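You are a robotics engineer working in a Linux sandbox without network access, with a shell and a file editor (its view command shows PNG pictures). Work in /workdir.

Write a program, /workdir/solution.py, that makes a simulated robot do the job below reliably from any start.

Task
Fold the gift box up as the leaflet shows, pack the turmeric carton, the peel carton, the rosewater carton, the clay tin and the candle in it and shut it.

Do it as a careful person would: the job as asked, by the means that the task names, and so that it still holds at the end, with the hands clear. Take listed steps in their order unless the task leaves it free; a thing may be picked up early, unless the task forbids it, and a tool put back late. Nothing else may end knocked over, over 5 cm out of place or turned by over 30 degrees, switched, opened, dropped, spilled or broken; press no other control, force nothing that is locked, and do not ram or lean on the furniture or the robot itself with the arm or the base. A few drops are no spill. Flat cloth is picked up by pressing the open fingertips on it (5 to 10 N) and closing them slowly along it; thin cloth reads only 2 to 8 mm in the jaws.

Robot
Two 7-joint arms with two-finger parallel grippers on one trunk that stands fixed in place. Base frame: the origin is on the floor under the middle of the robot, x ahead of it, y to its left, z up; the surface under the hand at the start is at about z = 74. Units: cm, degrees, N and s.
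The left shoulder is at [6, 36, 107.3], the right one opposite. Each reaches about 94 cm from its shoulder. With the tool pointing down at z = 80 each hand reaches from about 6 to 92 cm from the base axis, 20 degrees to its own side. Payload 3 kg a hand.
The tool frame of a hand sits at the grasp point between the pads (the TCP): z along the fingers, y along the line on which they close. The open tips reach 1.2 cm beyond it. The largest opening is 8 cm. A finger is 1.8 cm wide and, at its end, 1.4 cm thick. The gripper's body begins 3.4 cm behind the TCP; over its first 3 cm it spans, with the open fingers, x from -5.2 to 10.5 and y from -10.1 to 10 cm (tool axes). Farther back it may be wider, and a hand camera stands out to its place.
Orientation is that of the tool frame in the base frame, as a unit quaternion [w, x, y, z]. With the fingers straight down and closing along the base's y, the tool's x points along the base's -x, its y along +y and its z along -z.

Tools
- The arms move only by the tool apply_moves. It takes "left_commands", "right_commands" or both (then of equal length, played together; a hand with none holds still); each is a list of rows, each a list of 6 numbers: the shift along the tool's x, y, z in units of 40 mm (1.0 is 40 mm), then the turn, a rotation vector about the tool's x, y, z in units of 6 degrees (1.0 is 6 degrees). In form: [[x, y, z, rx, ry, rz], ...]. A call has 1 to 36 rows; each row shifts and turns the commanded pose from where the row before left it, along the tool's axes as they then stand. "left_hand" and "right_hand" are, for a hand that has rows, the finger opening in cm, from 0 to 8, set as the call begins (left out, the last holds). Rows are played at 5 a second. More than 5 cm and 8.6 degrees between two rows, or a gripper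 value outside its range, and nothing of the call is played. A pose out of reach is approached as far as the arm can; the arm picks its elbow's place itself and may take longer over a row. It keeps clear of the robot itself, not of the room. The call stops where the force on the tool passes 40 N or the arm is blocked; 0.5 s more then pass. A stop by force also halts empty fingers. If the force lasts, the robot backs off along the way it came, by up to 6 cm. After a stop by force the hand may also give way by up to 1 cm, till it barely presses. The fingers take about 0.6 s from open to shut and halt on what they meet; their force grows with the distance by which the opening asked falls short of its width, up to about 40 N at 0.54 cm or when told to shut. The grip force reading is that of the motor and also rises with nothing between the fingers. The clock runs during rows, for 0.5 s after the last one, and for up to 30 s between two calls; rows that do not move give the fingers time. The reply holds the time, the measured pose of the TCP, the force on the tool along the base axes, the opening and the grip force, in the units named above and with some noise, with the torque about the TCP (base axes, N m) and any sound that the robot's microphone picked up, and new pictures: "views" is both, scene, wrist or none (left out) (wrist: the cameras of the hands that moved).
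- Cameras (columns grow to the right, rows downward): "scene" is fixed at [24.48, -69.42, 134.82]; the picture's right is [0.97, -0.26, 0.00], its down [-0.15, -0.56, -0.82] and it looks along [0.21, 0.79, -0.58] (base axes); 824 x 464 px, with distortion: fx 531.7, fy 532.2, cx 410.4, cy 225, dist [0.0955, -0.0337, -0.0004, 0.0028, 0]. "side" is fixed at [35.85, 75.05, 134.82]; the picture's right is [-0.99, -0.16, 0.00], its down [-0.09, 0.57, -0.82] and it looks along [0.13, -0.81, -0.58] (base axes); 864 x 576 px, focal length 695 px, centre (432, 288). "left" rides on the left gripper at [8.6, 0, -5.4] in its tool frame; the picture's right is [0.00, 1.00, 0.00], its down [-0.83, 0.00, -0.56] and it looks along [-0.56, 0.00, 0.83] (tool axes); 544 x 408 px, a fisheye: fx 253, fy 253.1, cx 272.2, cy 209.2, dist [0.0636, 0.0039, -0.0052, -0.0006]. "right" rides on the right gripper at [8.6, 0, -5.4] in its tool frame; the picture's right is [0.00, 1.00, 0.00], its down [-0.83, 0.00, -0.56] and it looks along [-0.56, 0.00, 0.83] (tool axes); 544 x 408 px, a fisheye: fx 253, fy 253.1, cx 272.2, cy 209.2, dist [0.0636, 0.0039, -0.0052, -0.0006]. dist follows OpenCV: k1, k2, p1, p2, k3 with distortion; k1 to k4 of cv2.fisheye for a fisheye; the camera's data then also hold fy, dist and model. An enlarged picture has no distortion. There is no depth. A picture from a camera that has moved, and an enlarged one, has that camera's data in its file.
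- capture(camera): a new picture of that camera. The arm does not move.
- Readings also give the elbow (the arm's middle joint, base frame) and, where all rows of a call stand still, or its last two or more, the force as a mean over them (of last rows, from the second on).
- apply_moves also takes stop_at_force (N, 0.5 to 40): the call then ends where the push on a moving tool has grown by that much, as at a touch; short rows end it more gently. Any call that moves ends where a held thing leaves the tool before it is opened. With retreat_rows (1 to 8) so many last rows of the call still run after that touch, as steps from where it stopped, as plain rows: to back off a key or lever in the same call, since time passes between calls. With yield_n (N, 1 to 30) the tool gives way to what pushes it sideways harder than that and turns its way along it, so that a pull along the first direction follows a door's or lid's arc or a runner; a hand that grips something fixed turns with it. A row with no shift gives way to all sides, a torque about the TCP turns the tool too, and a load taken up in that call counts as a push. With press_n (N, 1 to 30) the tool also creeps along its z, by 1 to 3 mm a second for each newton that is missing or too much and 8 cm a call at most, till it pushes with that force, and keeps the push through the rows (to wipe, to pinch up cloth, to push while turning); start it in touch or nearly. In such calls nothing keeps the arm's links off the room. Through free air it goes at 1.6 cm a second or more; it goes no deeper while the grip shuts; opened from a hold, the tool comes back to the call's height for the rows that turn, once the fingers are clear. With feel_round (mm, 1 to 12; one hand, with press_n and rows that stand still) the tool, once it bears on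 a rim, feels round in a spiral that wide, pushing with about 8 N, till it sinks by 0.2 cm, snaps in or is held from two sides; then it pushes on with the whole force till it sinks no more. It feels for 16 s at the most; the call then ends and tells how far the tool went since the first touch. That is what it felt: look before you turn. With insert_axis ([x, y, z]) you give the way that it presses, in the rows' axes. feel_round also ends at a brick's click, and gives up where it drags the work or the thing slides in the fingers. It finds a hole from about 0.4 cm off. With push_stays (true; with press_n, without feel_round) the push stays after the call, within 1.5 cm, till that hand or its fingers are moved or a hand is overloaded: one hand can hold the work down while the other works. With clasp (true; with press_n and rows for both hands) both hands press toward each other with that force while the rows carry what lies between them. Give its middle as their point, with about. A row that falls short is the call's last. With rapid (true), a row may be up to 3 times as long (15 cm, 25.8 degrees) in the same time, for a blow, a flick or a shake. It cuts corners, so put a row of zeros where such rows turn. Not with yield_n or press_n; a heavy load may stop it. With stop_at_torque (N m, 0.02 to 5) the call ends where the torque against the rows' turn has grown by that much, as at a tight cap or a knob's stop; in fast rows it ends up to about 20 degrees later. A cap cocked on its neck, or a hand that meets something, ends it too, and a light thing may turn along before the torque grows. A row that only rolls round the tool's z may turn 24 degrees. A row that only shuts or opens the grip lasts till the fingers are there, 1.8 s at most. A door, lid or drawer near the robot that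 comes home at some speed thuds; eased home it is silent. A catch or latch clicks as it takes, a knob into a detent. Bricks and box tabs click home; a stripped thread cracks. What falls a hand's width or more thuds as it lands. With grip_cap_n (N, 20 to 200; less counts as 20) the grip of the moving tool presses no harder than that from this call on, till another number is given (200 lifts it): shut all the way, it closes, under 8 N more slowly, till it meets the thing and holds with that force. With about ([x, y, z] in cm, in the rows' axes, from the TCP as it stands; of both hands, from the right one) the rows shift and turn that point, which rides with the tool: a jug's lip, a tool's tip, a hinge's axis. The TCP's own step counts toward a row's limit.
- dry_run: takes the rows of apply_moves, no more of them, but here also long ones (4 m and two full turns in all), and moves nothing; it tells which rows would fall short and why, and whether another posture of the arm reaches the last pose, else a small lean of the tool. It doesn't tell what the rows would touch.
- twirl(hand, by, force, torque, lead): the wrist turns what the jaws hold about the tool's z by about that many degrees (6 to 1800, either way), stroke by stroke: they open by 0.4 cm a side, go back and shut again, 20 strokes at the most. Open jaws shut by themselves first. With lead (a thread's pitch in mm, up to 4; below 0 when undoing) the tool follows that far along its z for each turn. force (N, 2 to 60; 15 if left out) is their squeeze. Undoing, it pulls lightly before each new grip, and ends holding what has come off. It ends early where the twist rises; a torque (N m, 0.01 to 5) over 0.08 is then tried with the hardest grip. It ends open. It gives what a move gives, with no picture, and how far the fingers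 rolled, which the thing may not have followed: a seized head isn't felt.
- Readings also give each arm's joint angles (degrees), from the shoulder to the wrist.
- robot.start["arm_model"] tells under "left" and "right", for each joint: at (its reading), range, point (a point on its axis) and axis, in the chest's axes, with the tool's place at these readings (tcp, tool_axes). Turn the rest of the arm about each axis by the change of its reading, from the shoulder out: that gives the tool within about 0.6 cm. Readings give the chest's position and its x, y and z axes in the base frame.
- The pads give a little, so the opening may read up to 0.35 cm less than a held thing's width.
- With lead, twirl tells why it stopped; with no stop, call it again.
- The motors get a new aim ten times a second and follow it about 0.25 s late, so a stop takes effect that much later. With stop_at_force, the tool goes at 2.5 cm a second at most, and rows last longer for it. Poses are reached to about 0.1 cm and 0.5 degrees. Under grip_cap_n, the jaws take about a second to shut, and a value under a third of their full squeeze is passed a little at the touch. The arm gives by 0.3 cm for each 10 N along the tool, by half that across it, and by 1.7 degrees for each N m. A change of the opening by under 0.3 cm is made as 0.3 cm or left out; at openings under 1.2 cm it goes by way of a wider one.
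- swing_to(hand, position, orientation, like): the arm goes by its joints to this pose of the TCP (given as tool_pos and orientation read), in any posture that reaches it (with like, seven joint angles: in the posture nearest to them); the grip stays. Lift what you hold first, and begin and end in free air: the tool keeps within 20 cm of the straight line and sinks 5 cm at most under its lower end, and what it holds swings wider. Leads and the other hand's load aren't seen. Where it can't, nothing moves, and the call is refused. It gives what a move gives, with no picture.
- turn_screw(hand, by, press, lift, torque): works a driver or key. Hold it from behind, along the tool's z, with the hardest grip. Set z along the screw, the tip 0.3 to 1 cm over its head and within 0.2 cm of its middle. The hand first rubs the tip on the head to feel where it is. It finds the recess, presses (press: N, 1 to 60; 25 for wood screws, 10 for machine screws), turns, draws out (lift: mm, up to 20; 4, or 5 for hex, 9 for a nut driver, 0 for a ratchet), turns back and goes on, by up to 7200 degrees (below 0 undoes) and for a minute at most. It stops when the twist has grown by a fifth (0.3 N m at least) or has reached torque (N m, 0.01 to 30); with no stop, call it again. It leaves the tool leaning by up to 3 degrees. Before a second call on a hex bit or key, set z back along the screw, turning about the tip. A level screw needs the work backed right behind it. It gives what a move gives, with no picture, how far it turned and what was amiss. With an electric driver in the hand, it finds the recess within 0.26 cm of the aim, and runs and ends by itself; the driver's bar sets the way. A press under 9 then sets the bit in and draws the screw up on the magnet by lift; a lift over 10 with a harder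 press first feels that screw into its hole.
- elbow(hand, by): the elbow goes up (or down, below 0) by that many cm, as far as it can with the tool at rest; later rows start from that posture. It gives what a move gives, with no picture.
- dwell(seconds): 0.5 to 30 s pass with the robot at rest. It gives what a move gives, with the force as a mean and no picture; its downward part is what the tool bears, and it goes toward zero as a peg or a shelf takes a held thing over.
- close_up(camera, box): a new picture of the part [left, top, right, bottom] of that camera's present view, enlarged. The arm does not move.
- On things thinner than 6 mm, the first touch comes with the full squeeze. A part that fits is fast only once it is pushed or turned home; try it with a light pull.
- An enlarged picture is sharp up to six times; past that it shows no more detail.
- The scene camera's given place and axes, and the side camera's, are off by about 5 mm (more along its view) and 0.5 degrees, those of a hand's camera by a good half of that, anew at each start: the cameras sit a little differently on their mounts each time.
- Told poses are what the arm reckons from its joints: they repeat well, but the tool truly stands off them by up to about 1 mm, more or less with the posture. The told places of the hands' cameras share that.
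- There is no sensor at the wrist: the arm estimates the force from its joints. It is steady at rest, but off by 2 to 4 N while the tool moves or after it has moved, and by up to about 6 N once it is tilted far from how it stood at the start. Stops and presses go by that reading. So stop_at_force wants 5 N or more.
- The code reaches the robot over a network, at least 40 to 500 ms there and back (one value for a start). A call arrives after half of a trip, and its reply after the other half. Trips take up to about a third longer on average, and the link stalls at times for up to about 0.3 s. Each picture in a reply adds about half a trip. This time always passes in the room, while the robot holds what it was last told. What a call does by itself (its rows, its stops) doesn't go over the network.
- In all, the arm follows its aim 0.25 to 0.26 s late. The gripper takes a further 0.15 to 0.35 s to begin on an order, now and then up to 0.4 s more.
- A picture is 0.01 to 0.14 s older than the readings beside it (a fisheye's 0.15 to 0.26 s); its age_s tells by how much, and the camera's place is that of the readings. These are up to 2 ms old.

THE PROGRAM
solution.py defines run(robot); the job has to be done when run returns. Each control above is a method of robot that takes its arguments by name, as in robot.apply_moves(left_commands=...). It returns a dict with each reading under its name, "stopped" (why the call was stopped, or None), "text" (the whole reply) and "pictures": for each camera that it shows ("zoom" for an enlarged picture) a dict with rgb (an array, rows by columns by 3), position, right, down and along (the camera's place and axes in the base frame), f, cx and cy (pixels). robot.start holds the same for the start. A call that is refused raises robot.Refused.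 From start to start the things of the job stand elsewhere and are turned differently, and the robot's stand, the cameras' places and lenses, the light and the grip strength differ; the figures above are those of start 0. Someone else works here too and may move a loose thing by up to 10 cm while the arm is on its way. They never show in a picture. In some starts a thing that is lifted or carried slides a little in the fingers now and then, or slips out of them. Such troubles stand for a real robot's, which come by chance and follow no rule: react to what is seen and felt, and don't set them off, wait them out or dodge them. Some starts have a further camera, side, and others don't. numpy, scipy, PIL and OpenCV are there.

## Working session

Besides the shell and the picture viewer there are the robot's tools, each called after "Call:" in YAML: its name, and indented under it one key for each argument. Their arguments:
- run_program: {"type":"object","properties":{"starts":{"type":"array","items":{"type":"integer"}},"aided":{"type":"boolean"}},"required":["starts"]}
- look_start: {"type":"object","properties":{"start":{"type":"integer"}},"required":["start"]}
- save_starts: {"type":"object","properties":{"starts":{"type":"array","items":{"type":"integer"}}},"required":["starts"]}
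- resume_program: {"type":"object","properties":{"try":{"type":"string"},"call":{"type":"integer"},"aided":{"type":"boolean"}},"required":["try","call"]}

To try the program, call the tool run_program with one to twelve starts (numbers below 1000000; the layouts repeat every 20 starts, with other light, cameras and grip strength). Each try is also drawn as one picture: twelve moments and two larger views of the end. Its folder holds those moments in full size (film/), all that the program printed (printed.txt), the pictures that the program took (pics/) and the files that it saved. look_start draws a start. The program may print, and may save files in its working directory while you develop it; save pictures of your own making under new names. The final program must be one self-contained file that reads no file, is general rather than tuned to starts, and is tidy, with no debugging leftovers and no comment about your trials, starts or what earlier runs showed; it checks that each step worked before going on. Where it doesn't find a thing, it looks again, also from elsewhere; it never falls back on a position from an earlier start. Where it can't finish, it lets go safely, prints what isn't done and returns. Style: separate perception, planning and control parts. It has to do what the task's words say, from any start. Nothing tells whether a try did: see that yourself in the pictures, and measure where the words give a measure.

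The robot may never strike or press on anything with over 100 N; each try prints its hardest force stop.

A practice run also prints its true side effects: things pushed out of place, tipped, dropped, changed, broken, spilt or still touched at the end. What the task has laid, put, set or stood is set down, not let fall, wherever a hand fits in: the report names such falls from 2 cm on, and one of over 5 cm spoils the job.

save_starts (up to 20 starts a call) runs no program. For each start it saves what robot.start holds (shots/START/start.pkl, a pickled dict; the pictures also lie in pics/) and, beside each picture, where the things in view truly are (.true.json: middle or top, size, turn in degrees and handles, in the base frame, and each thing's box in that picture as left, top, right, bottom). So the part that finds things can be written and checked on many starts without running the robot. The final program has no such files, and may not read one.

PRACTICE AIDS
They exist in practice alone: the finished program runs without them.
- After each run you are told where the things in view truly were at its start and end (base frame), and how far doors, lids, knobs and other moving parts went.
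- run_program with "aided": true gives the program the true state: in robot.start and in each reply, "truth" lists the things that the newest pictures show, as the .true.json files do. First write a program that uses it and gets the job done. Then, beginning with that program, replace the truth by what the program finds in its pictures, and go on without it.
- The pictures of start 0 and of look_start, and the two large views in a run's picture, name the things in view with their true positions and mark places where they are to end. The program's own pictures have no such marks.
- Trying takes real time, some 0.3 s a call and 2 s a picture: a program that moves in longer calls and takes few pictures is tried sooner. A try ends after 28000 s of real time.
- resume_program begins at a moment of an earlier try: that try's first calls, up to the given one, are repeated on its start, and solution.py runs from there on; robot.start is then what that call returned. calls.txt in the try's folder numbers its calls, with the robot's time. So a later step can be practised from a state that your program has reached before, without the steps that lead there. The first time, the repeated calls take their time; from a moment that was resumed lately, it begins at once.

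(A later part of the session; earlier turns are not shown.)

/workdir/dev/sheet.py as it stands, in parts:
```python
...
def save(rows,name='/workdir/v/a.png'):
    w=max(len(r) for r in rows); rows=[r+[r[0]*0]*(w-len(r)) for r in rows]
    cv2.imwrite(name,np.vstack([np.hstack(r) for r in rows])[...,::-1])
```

```bash
cd /workdir/runs/089_start4919 && ls; ls film; ls pics | tail -60; cat printed.txt; grep -n "" calls.txt | wc -l
```

```text
calls.txt
film
film.png
pics
printed.txt
solution.py
00_0s.png
01_40s.png
02_81s.png
03_125s.png
04_180s.png
05_255s.png
06_323s.png
07_460s.png
08_649s.png
09_802s.png
10_940s.png
11_1059s.png
405_left.json
405_left.png
407_left.json
407_left.png
409_left.json
409_left.png
411_left.json
411_left.png
413_left.json
413_left.png
415_left.json
415_left.png
421_right.json
421_right.png
427_left.json
427_left.png
431_right.json
431_right.png
437_left.json
437_left.png
442_left.json
442_left.png
443_right.json
443_right.png
446_right.json
446_right.png
448_right.json
448_right.png
451_right.json
451_right.png
453_right.json
453_right.png
455_right.json
455_right.png
456_right.json
456_right.png
457_right.json
457_right.png
459_right.json
459_right.png
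464_left.json
464_left.png
469_right.json
469_right.png
471_right.json
471_right.png
477_left.json
477_left.png
484_right.json
484_right.png
486_left.json
486_left.png
487_right.json
487_right.png
491_left.json
491_left.png
502_left.json
502_left.png
503_right.json
503_right.png
The box is folded, packed and shut.
451
```

```bash
cd /workdir/runs/089_start4919 && cut -c1-170 calls.txt | tail -150
```

```text
302 761.1 s apply_moves
303 764.1 s apply_moves
304 765.4 s apply_moves
305 768.7 s apply_moves
306 768.8 s capture
307 772.4 s apply_moves
308 776.5 s apply_moves
309 779.3 s apply_moves
310 780.5 s apply_moves
311 780.6 s capture
312 782.9 s apply_moves
313 783.0 s capture
314 784.5 s apply_moves
315 786.7 s apply_moves
316 789.8 s apply_moves
317 791.0 s apply_moves
318 791.1 s capture
319 794.7 s apply_moves
320 798.8 s apply_moves
321 802.0 s apply_moves
322 803.3 s apply_moves
323 803.4 s capture
324 807.7 s apply_moves
325 807.8 s capture
326 809.3 s apply_moves
327 811.5 s apply_moves
328 814.5 s apply_moves
329 815.7 s apply_moves
330 817.1 s apply_moves
331 819.1 s apply_moves
332 821.5 s apply_moves
333 825.0 s apply_moves
334 825.1 s capture
335 825.3 s capture
336 827.6 s apply_moves
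337 829.5 s apply_moves
338 829.6 s capture
339 833.5 s apply_moves
340 833.6 s capture
341 837.1 s apply_moves
342 837.2 s capture
343 839.1 s apply_moves
344 839.2 s capture
345 842.7 s apply_moves
346 842.8 s capture
347 843.4 s capture
348 846.5 s apply_moves
349 846.6 s capture
350 846.8 s capture
351 849.2 s apply_moves
352 851.1 s swing_to
353 853.1 s apply_moves
354 853.2 s capture
355 857.1 s apply_moves
356 857.2 s capture
357 860.8 s apply_moves
358 860.9 s capture
359 862.8 s apply_moves
360 862.9 s capture
361 866.4 s apply_moves
362 866.5 s capture
363 869.5 s apply_moves
364 869.6 s capture
365 871.1 s apply_moves
366 873.3 s apply_moves
367 876.3 s apply_moves
368 877.5 s apply_moves
369 879.1 s apply_moves
370 879.2 s capture
371 883.2 s apply_moves
372 887.3 s apply_moves
373 890.3 s apply_moves
374 892.0 s apply_moves
375 892.1 s capture
376 896.2 s apply_moves
377 902.4 s swing_to
378 905.0 s apply_moves
379 905.1 s capture
380 906.6 s apply_moves
381 908.8 s apply_moves
382 911.8 s apply_moves
383 913.0 s apply_moves
384 915.9 s apply_moves
385 916.0 s capture
386 918.6 s apply_moves
387 920.6 s apply_moves
388 923.0 s apply_moves
389 928.1 s apply_moves
390 928.2 s capture
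391 928.4 s capture
392 930.6 s apply_moves
393 932.6 s apply_moves
394 932.7 s capture
395 936.7 s apply_moves
396 936.8 s capture
397 940.3 s apply_moves
398 940.4 s capture
399 942.3 s apply_moves
400 942.4 s capture
401 945.9 s apply_moves
402 946.0 s capture
403 946.8 s capture
404 947.0 s capture
405 950.8 s apply_moves
406 950.9 s capture
407 953.4 s apply_moves
408 955.6 s apply_moves
409 958.7 s apply_moves
410 959.9 s apply_moves
411 960.0 s capture
412 963.7 s apply_moves
413 967.8 s apply_moves
414 970.6 s apply_moves
415 971.8 s apply_moves
416 971.9 s capture
417 975.3 s apply_moves
418 975.4 s capture
419 978.3 s apply_moves
420 980.5 s apply_moves
421 983.7 s apply_moves
422 984.9 s apply_moves
423 989.4 s apply_moves
424 989.5 s capture
425 993.0 s apply_moves
426 994.2 s apply_moves
427 998.3 s apply_moves
428 1001.3 s apply_moves
429 1002.5 s apply_moves
430 1002.6 s capture
431 1007.1 s apply_moves
432 1007.2 s capture
433 1007.4 s capture
434 1012.1 s swing_to
435 1016.3 s swing_to
436 1019.3 s apply_moves
437 1019.4 s capture
438 1022.0 s apply_moves
439 1024.4 s apply_moves
440 1031.4 s apply_moves
441 1033.0 s apply_moves
442 1037.9 s apply_moves
443 1040.7 s apply_moves
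444 1042.3 s apply_moves
445 1043.9 s apply_moves
446 1047.3 s apply_moves
447 1047.4 s capture
448 1047.6 s capture
449 1049.7 s apply_moves
450 1054.3 s swing_to
451 1059.3 s swing_to
```

```bash
cd /workdir/runs/089_start4919 && python3 -c "
from PIL import Image, ImageDraw
import glob
fs=sorted(glob.glob('pics/*.png'))
fs=[f for f in fs if int(f.split('/')[1][:3])>=453]
W=544;H=408
sheet=Image.new('RGB',(W*4,H*((len(fs)+3)//4)))
for i,f in enumerate(fs):
    im=Image.open(f).convert('RGB').resize((W,H));ImageDraw.Draw(im).text((4,4),f,fill=(255,255,0));sheet.paste(im,((i%4)*W,(i//4)*H))
sheet.save('/workdir/v/c4919.png');print(len(fs),sheet.size)
"
```

```text
15 (2176, 1632)
```

View /workdir/v/c4919.png

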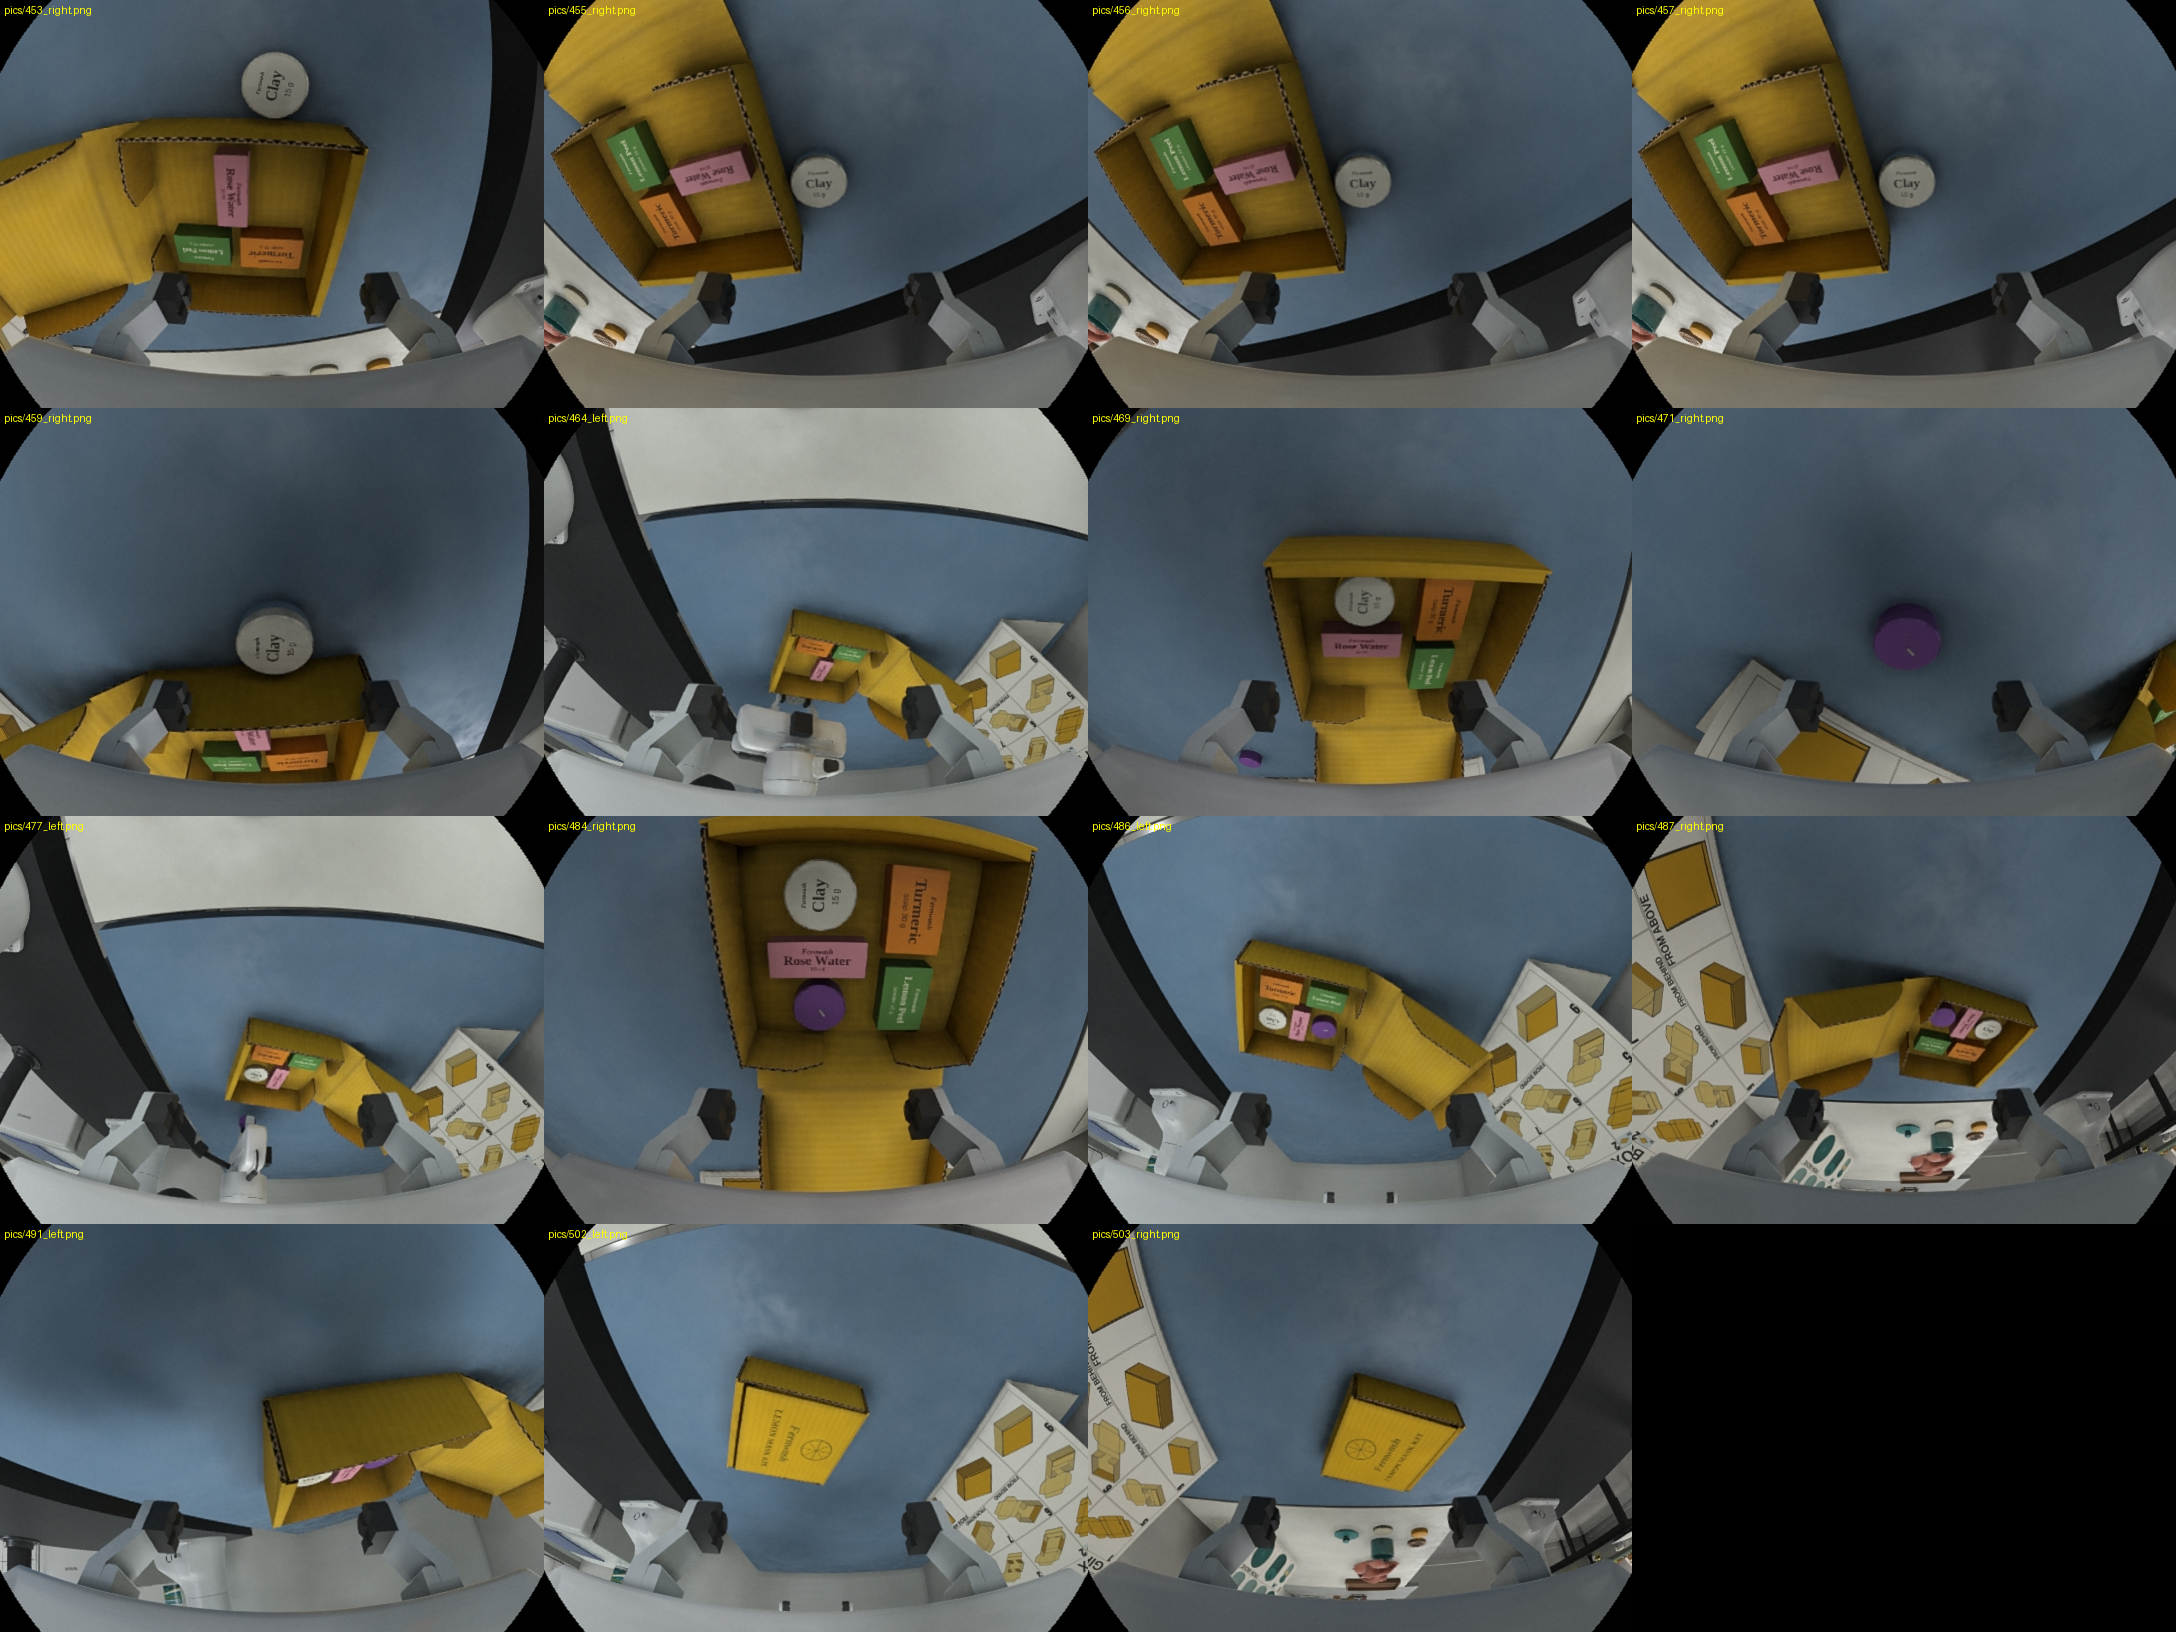

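```bash
cd /workdir/runs/089_start4919 && python3 -c "
from PIL import Image, ImageDraw
import glob
fs=sorted(glob.glob('pics/*.png'))
fs=[f for f in fs if 395<=int(f.split('/')[1][:3])<=453]
W=544;H=408
sheet=Image.new('RGB',(W*4,H*((len(fs)+3)//4)))
for i,f in enumerate(fs):
    im=Image.open(f).convert('RGB').resize((W,H));ImageDraw.Draw(im).text((4,4),f,fill=(255,255,0));sheet.paste(im,((i%4)*W,(i//4)*H))
sheet.save('/workdir/v/c4919b.png');print(len(fs),sheet.size)
"
cd /workdir/runs; for d in 089_start*; do echo $d $(wc -l < $d/calls.txt) $(ls $d/pics/*.png | wc -l); done
```

```text
20 (2176, 2040)
089_start4010 414 89
089_start4117 393 74
089_start4200 409 83
089_start4303 395 75
089_start4407 393 75
089_start4511 407 78
089_start4612 411 79
089_start4714 377 72
089_start4816 404 77
089_start4919 451 101
089_start5013 380 78
089_start5108 491 98
```

View /workdir/v/c4919b.png

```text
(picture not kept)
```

```bash
cd /workdir/runs && python3 -c "
from PIL import Image, ImageDraw
import glob
def sheet(d,name,sel):
    fs=sorted(glob.glob(d+'/pics/*.png'))
    fs=sel(fs)
    W=340;H=255;C=6
    s=Image.new('RGB',(W*C,H*((len(fs)+C-1)//C)))
    for i,f in enumerate(fs):
        im=Image.open(f).convert('RGB').resize((W,H));ImageDraw.Draw(im).text((4,4),f.split('/')[-1],fill=(255,255,0));s.paste(im,((i%C)*W,(i//C)*H))
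    s.save('/workdir/v/'+name+'.png');print(name,len(fs),s.size)
sheet('089_start4010','s4010',lambda f:f[-39:-3])
sheet('089_start4200','s4200',lambda f:f[-39:-3])
sheet('089_start4919','s4919',lambda f:[x for x in f if int(x.split('/')[-1][:3])<=401][-18:])
"
```

```text
s4010 36 (2040, 1530)
s4200 36 (2040, 1530)
s4919 18 (2040, 765)
```

View /workdir/v/s4010.png

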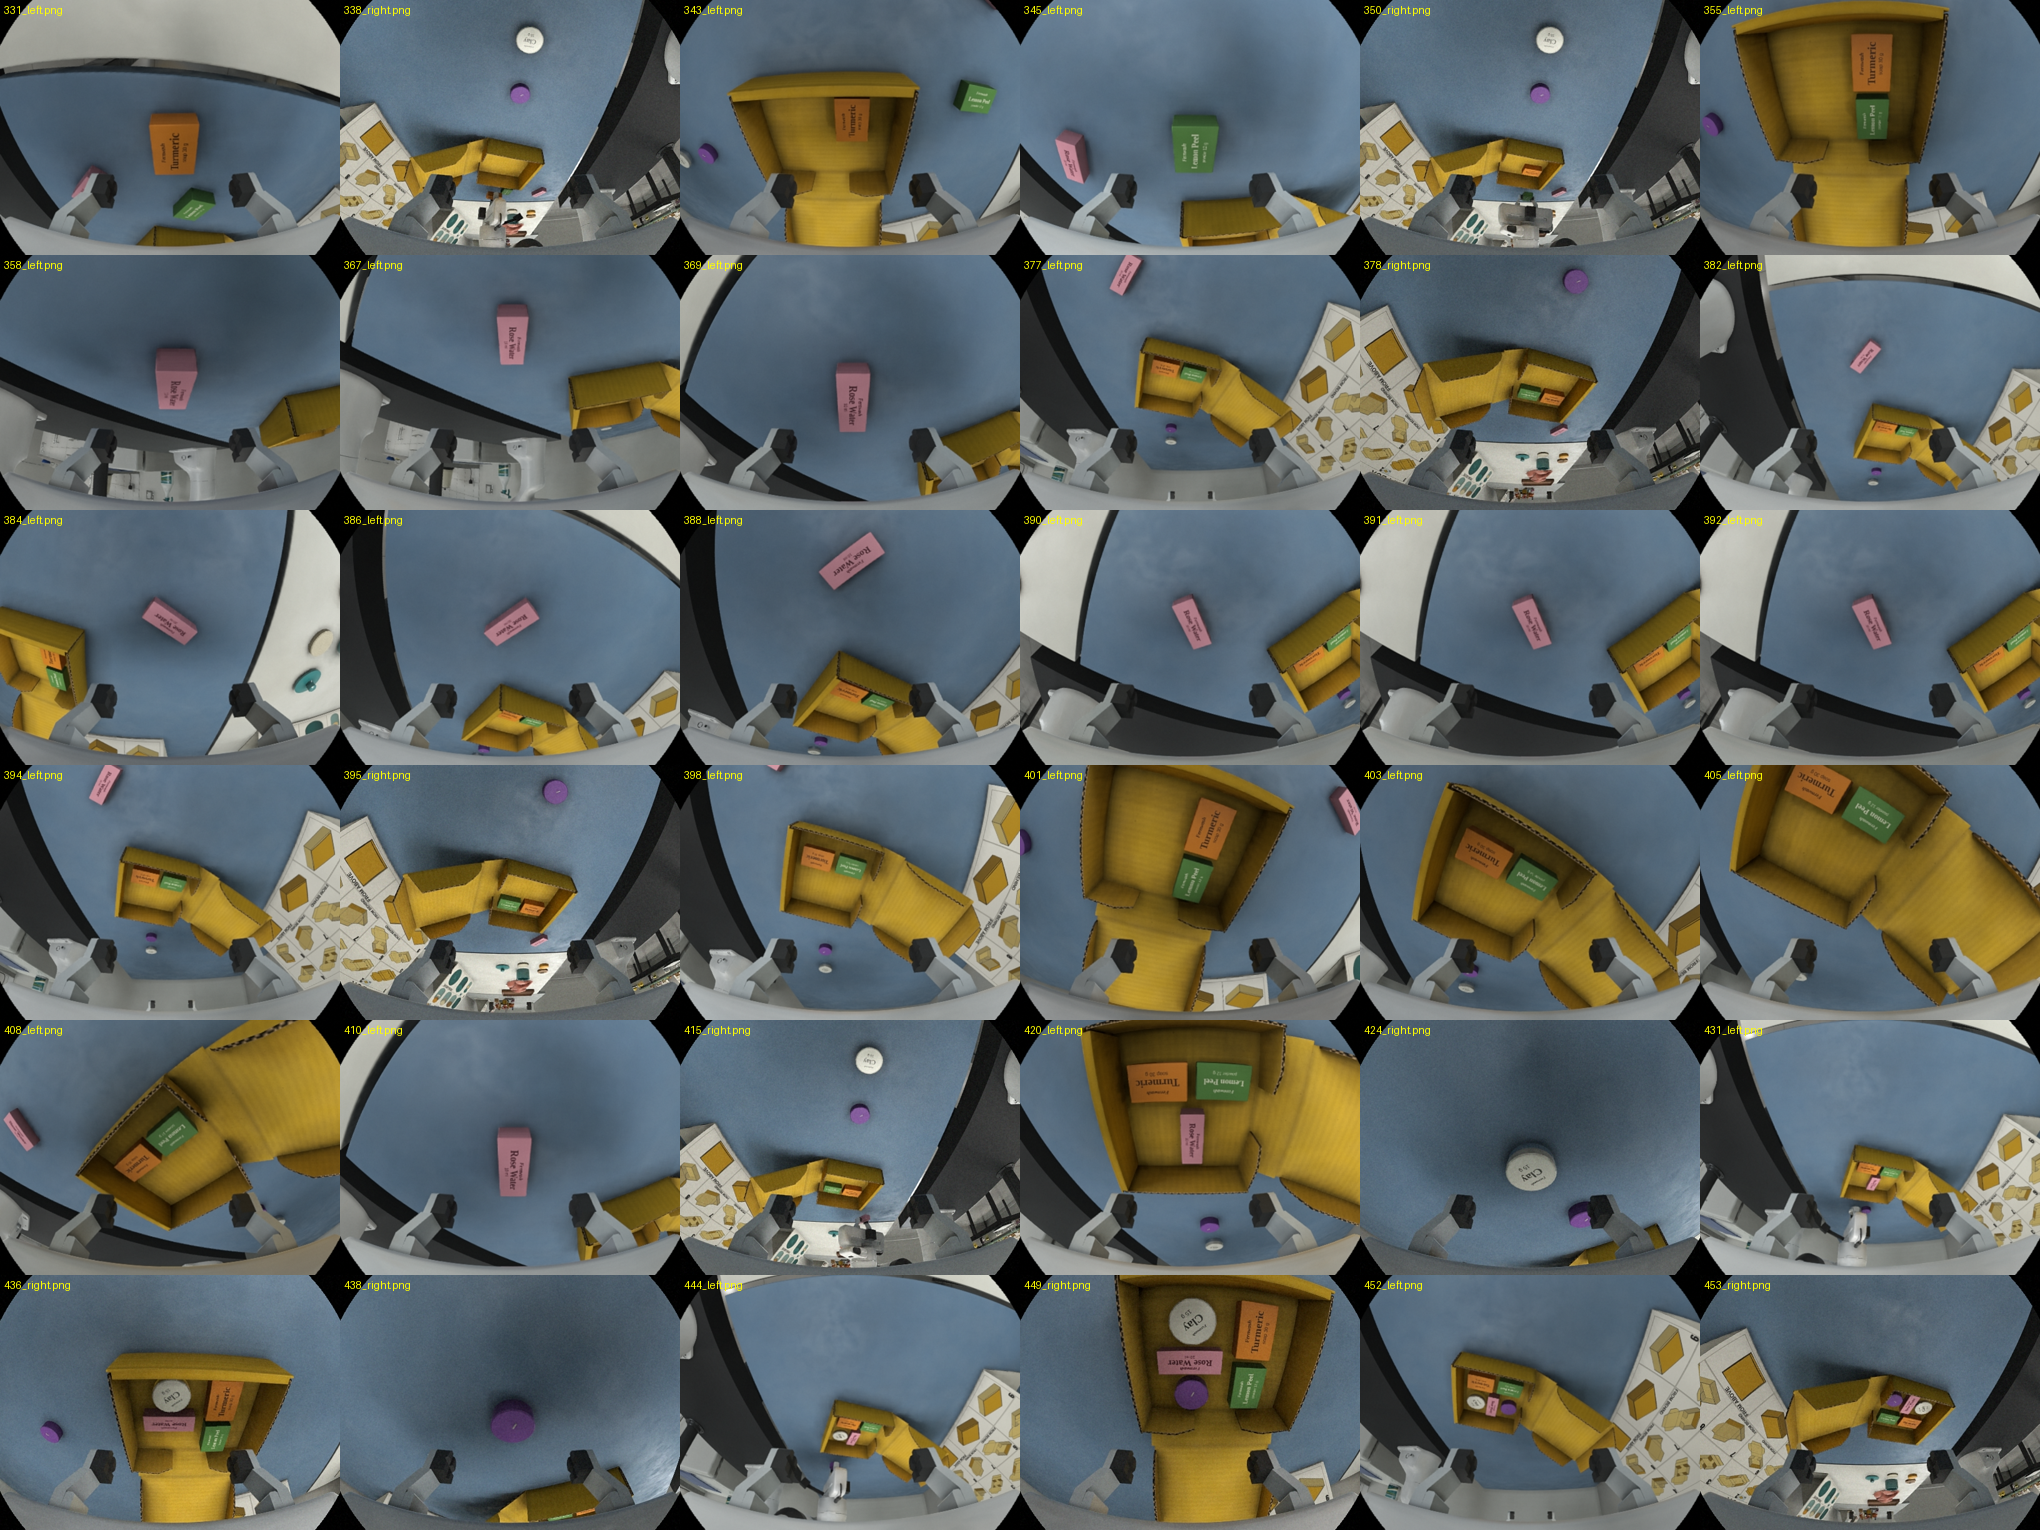

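View /workdir/v/s4200.png

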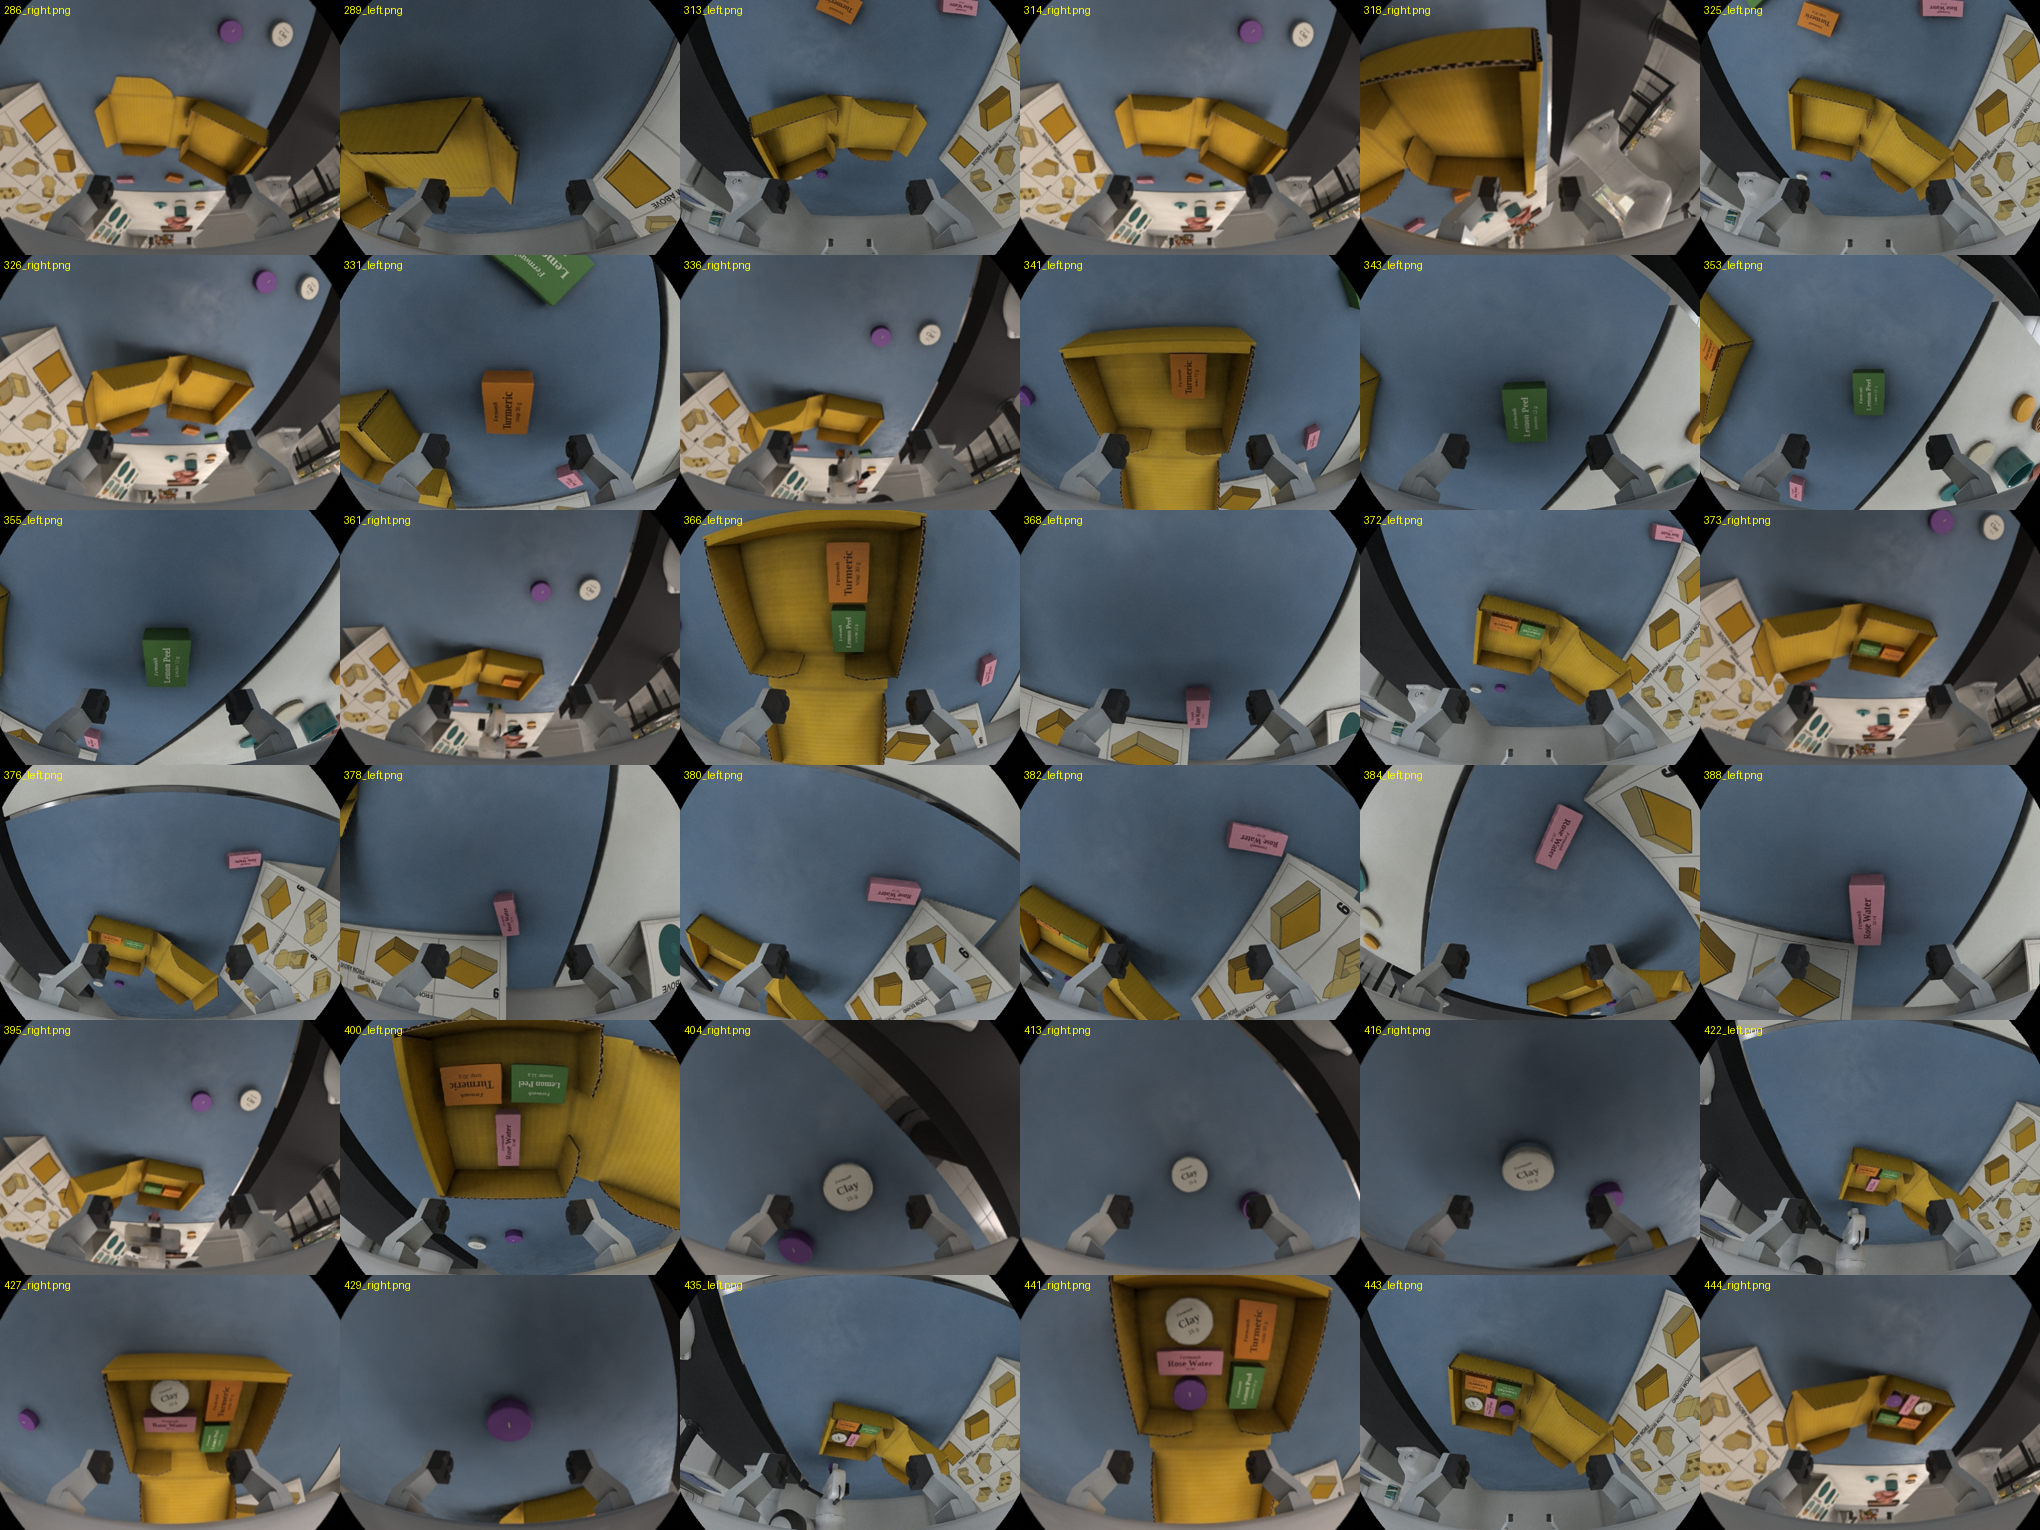

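View /workdir/v/s4919.png

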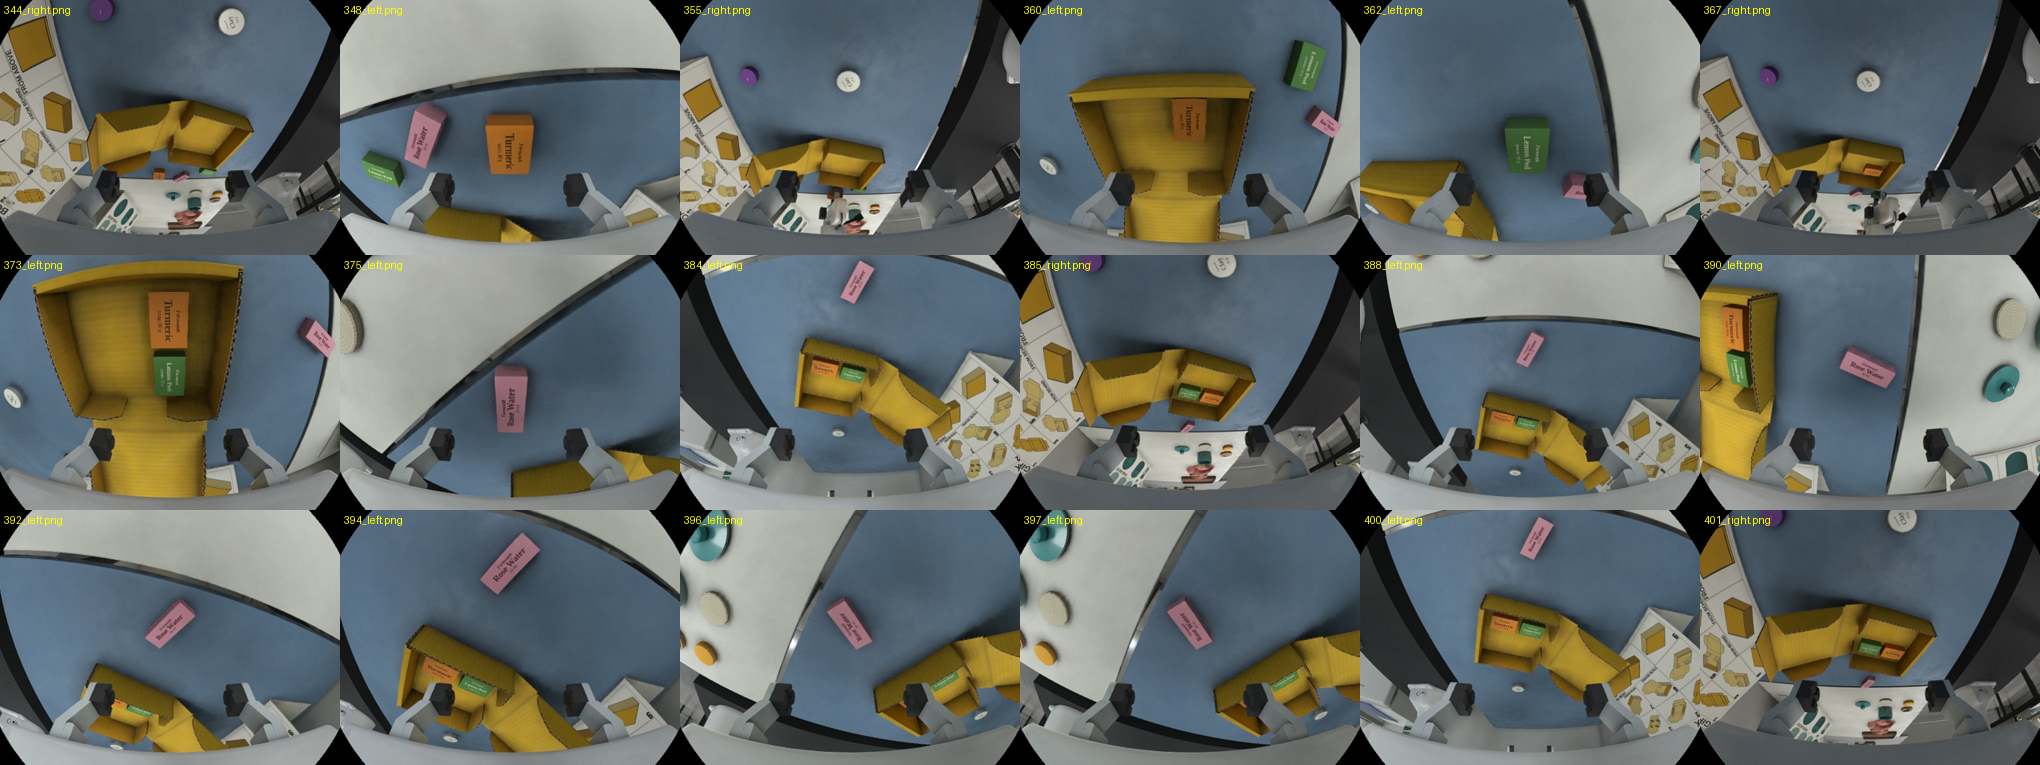

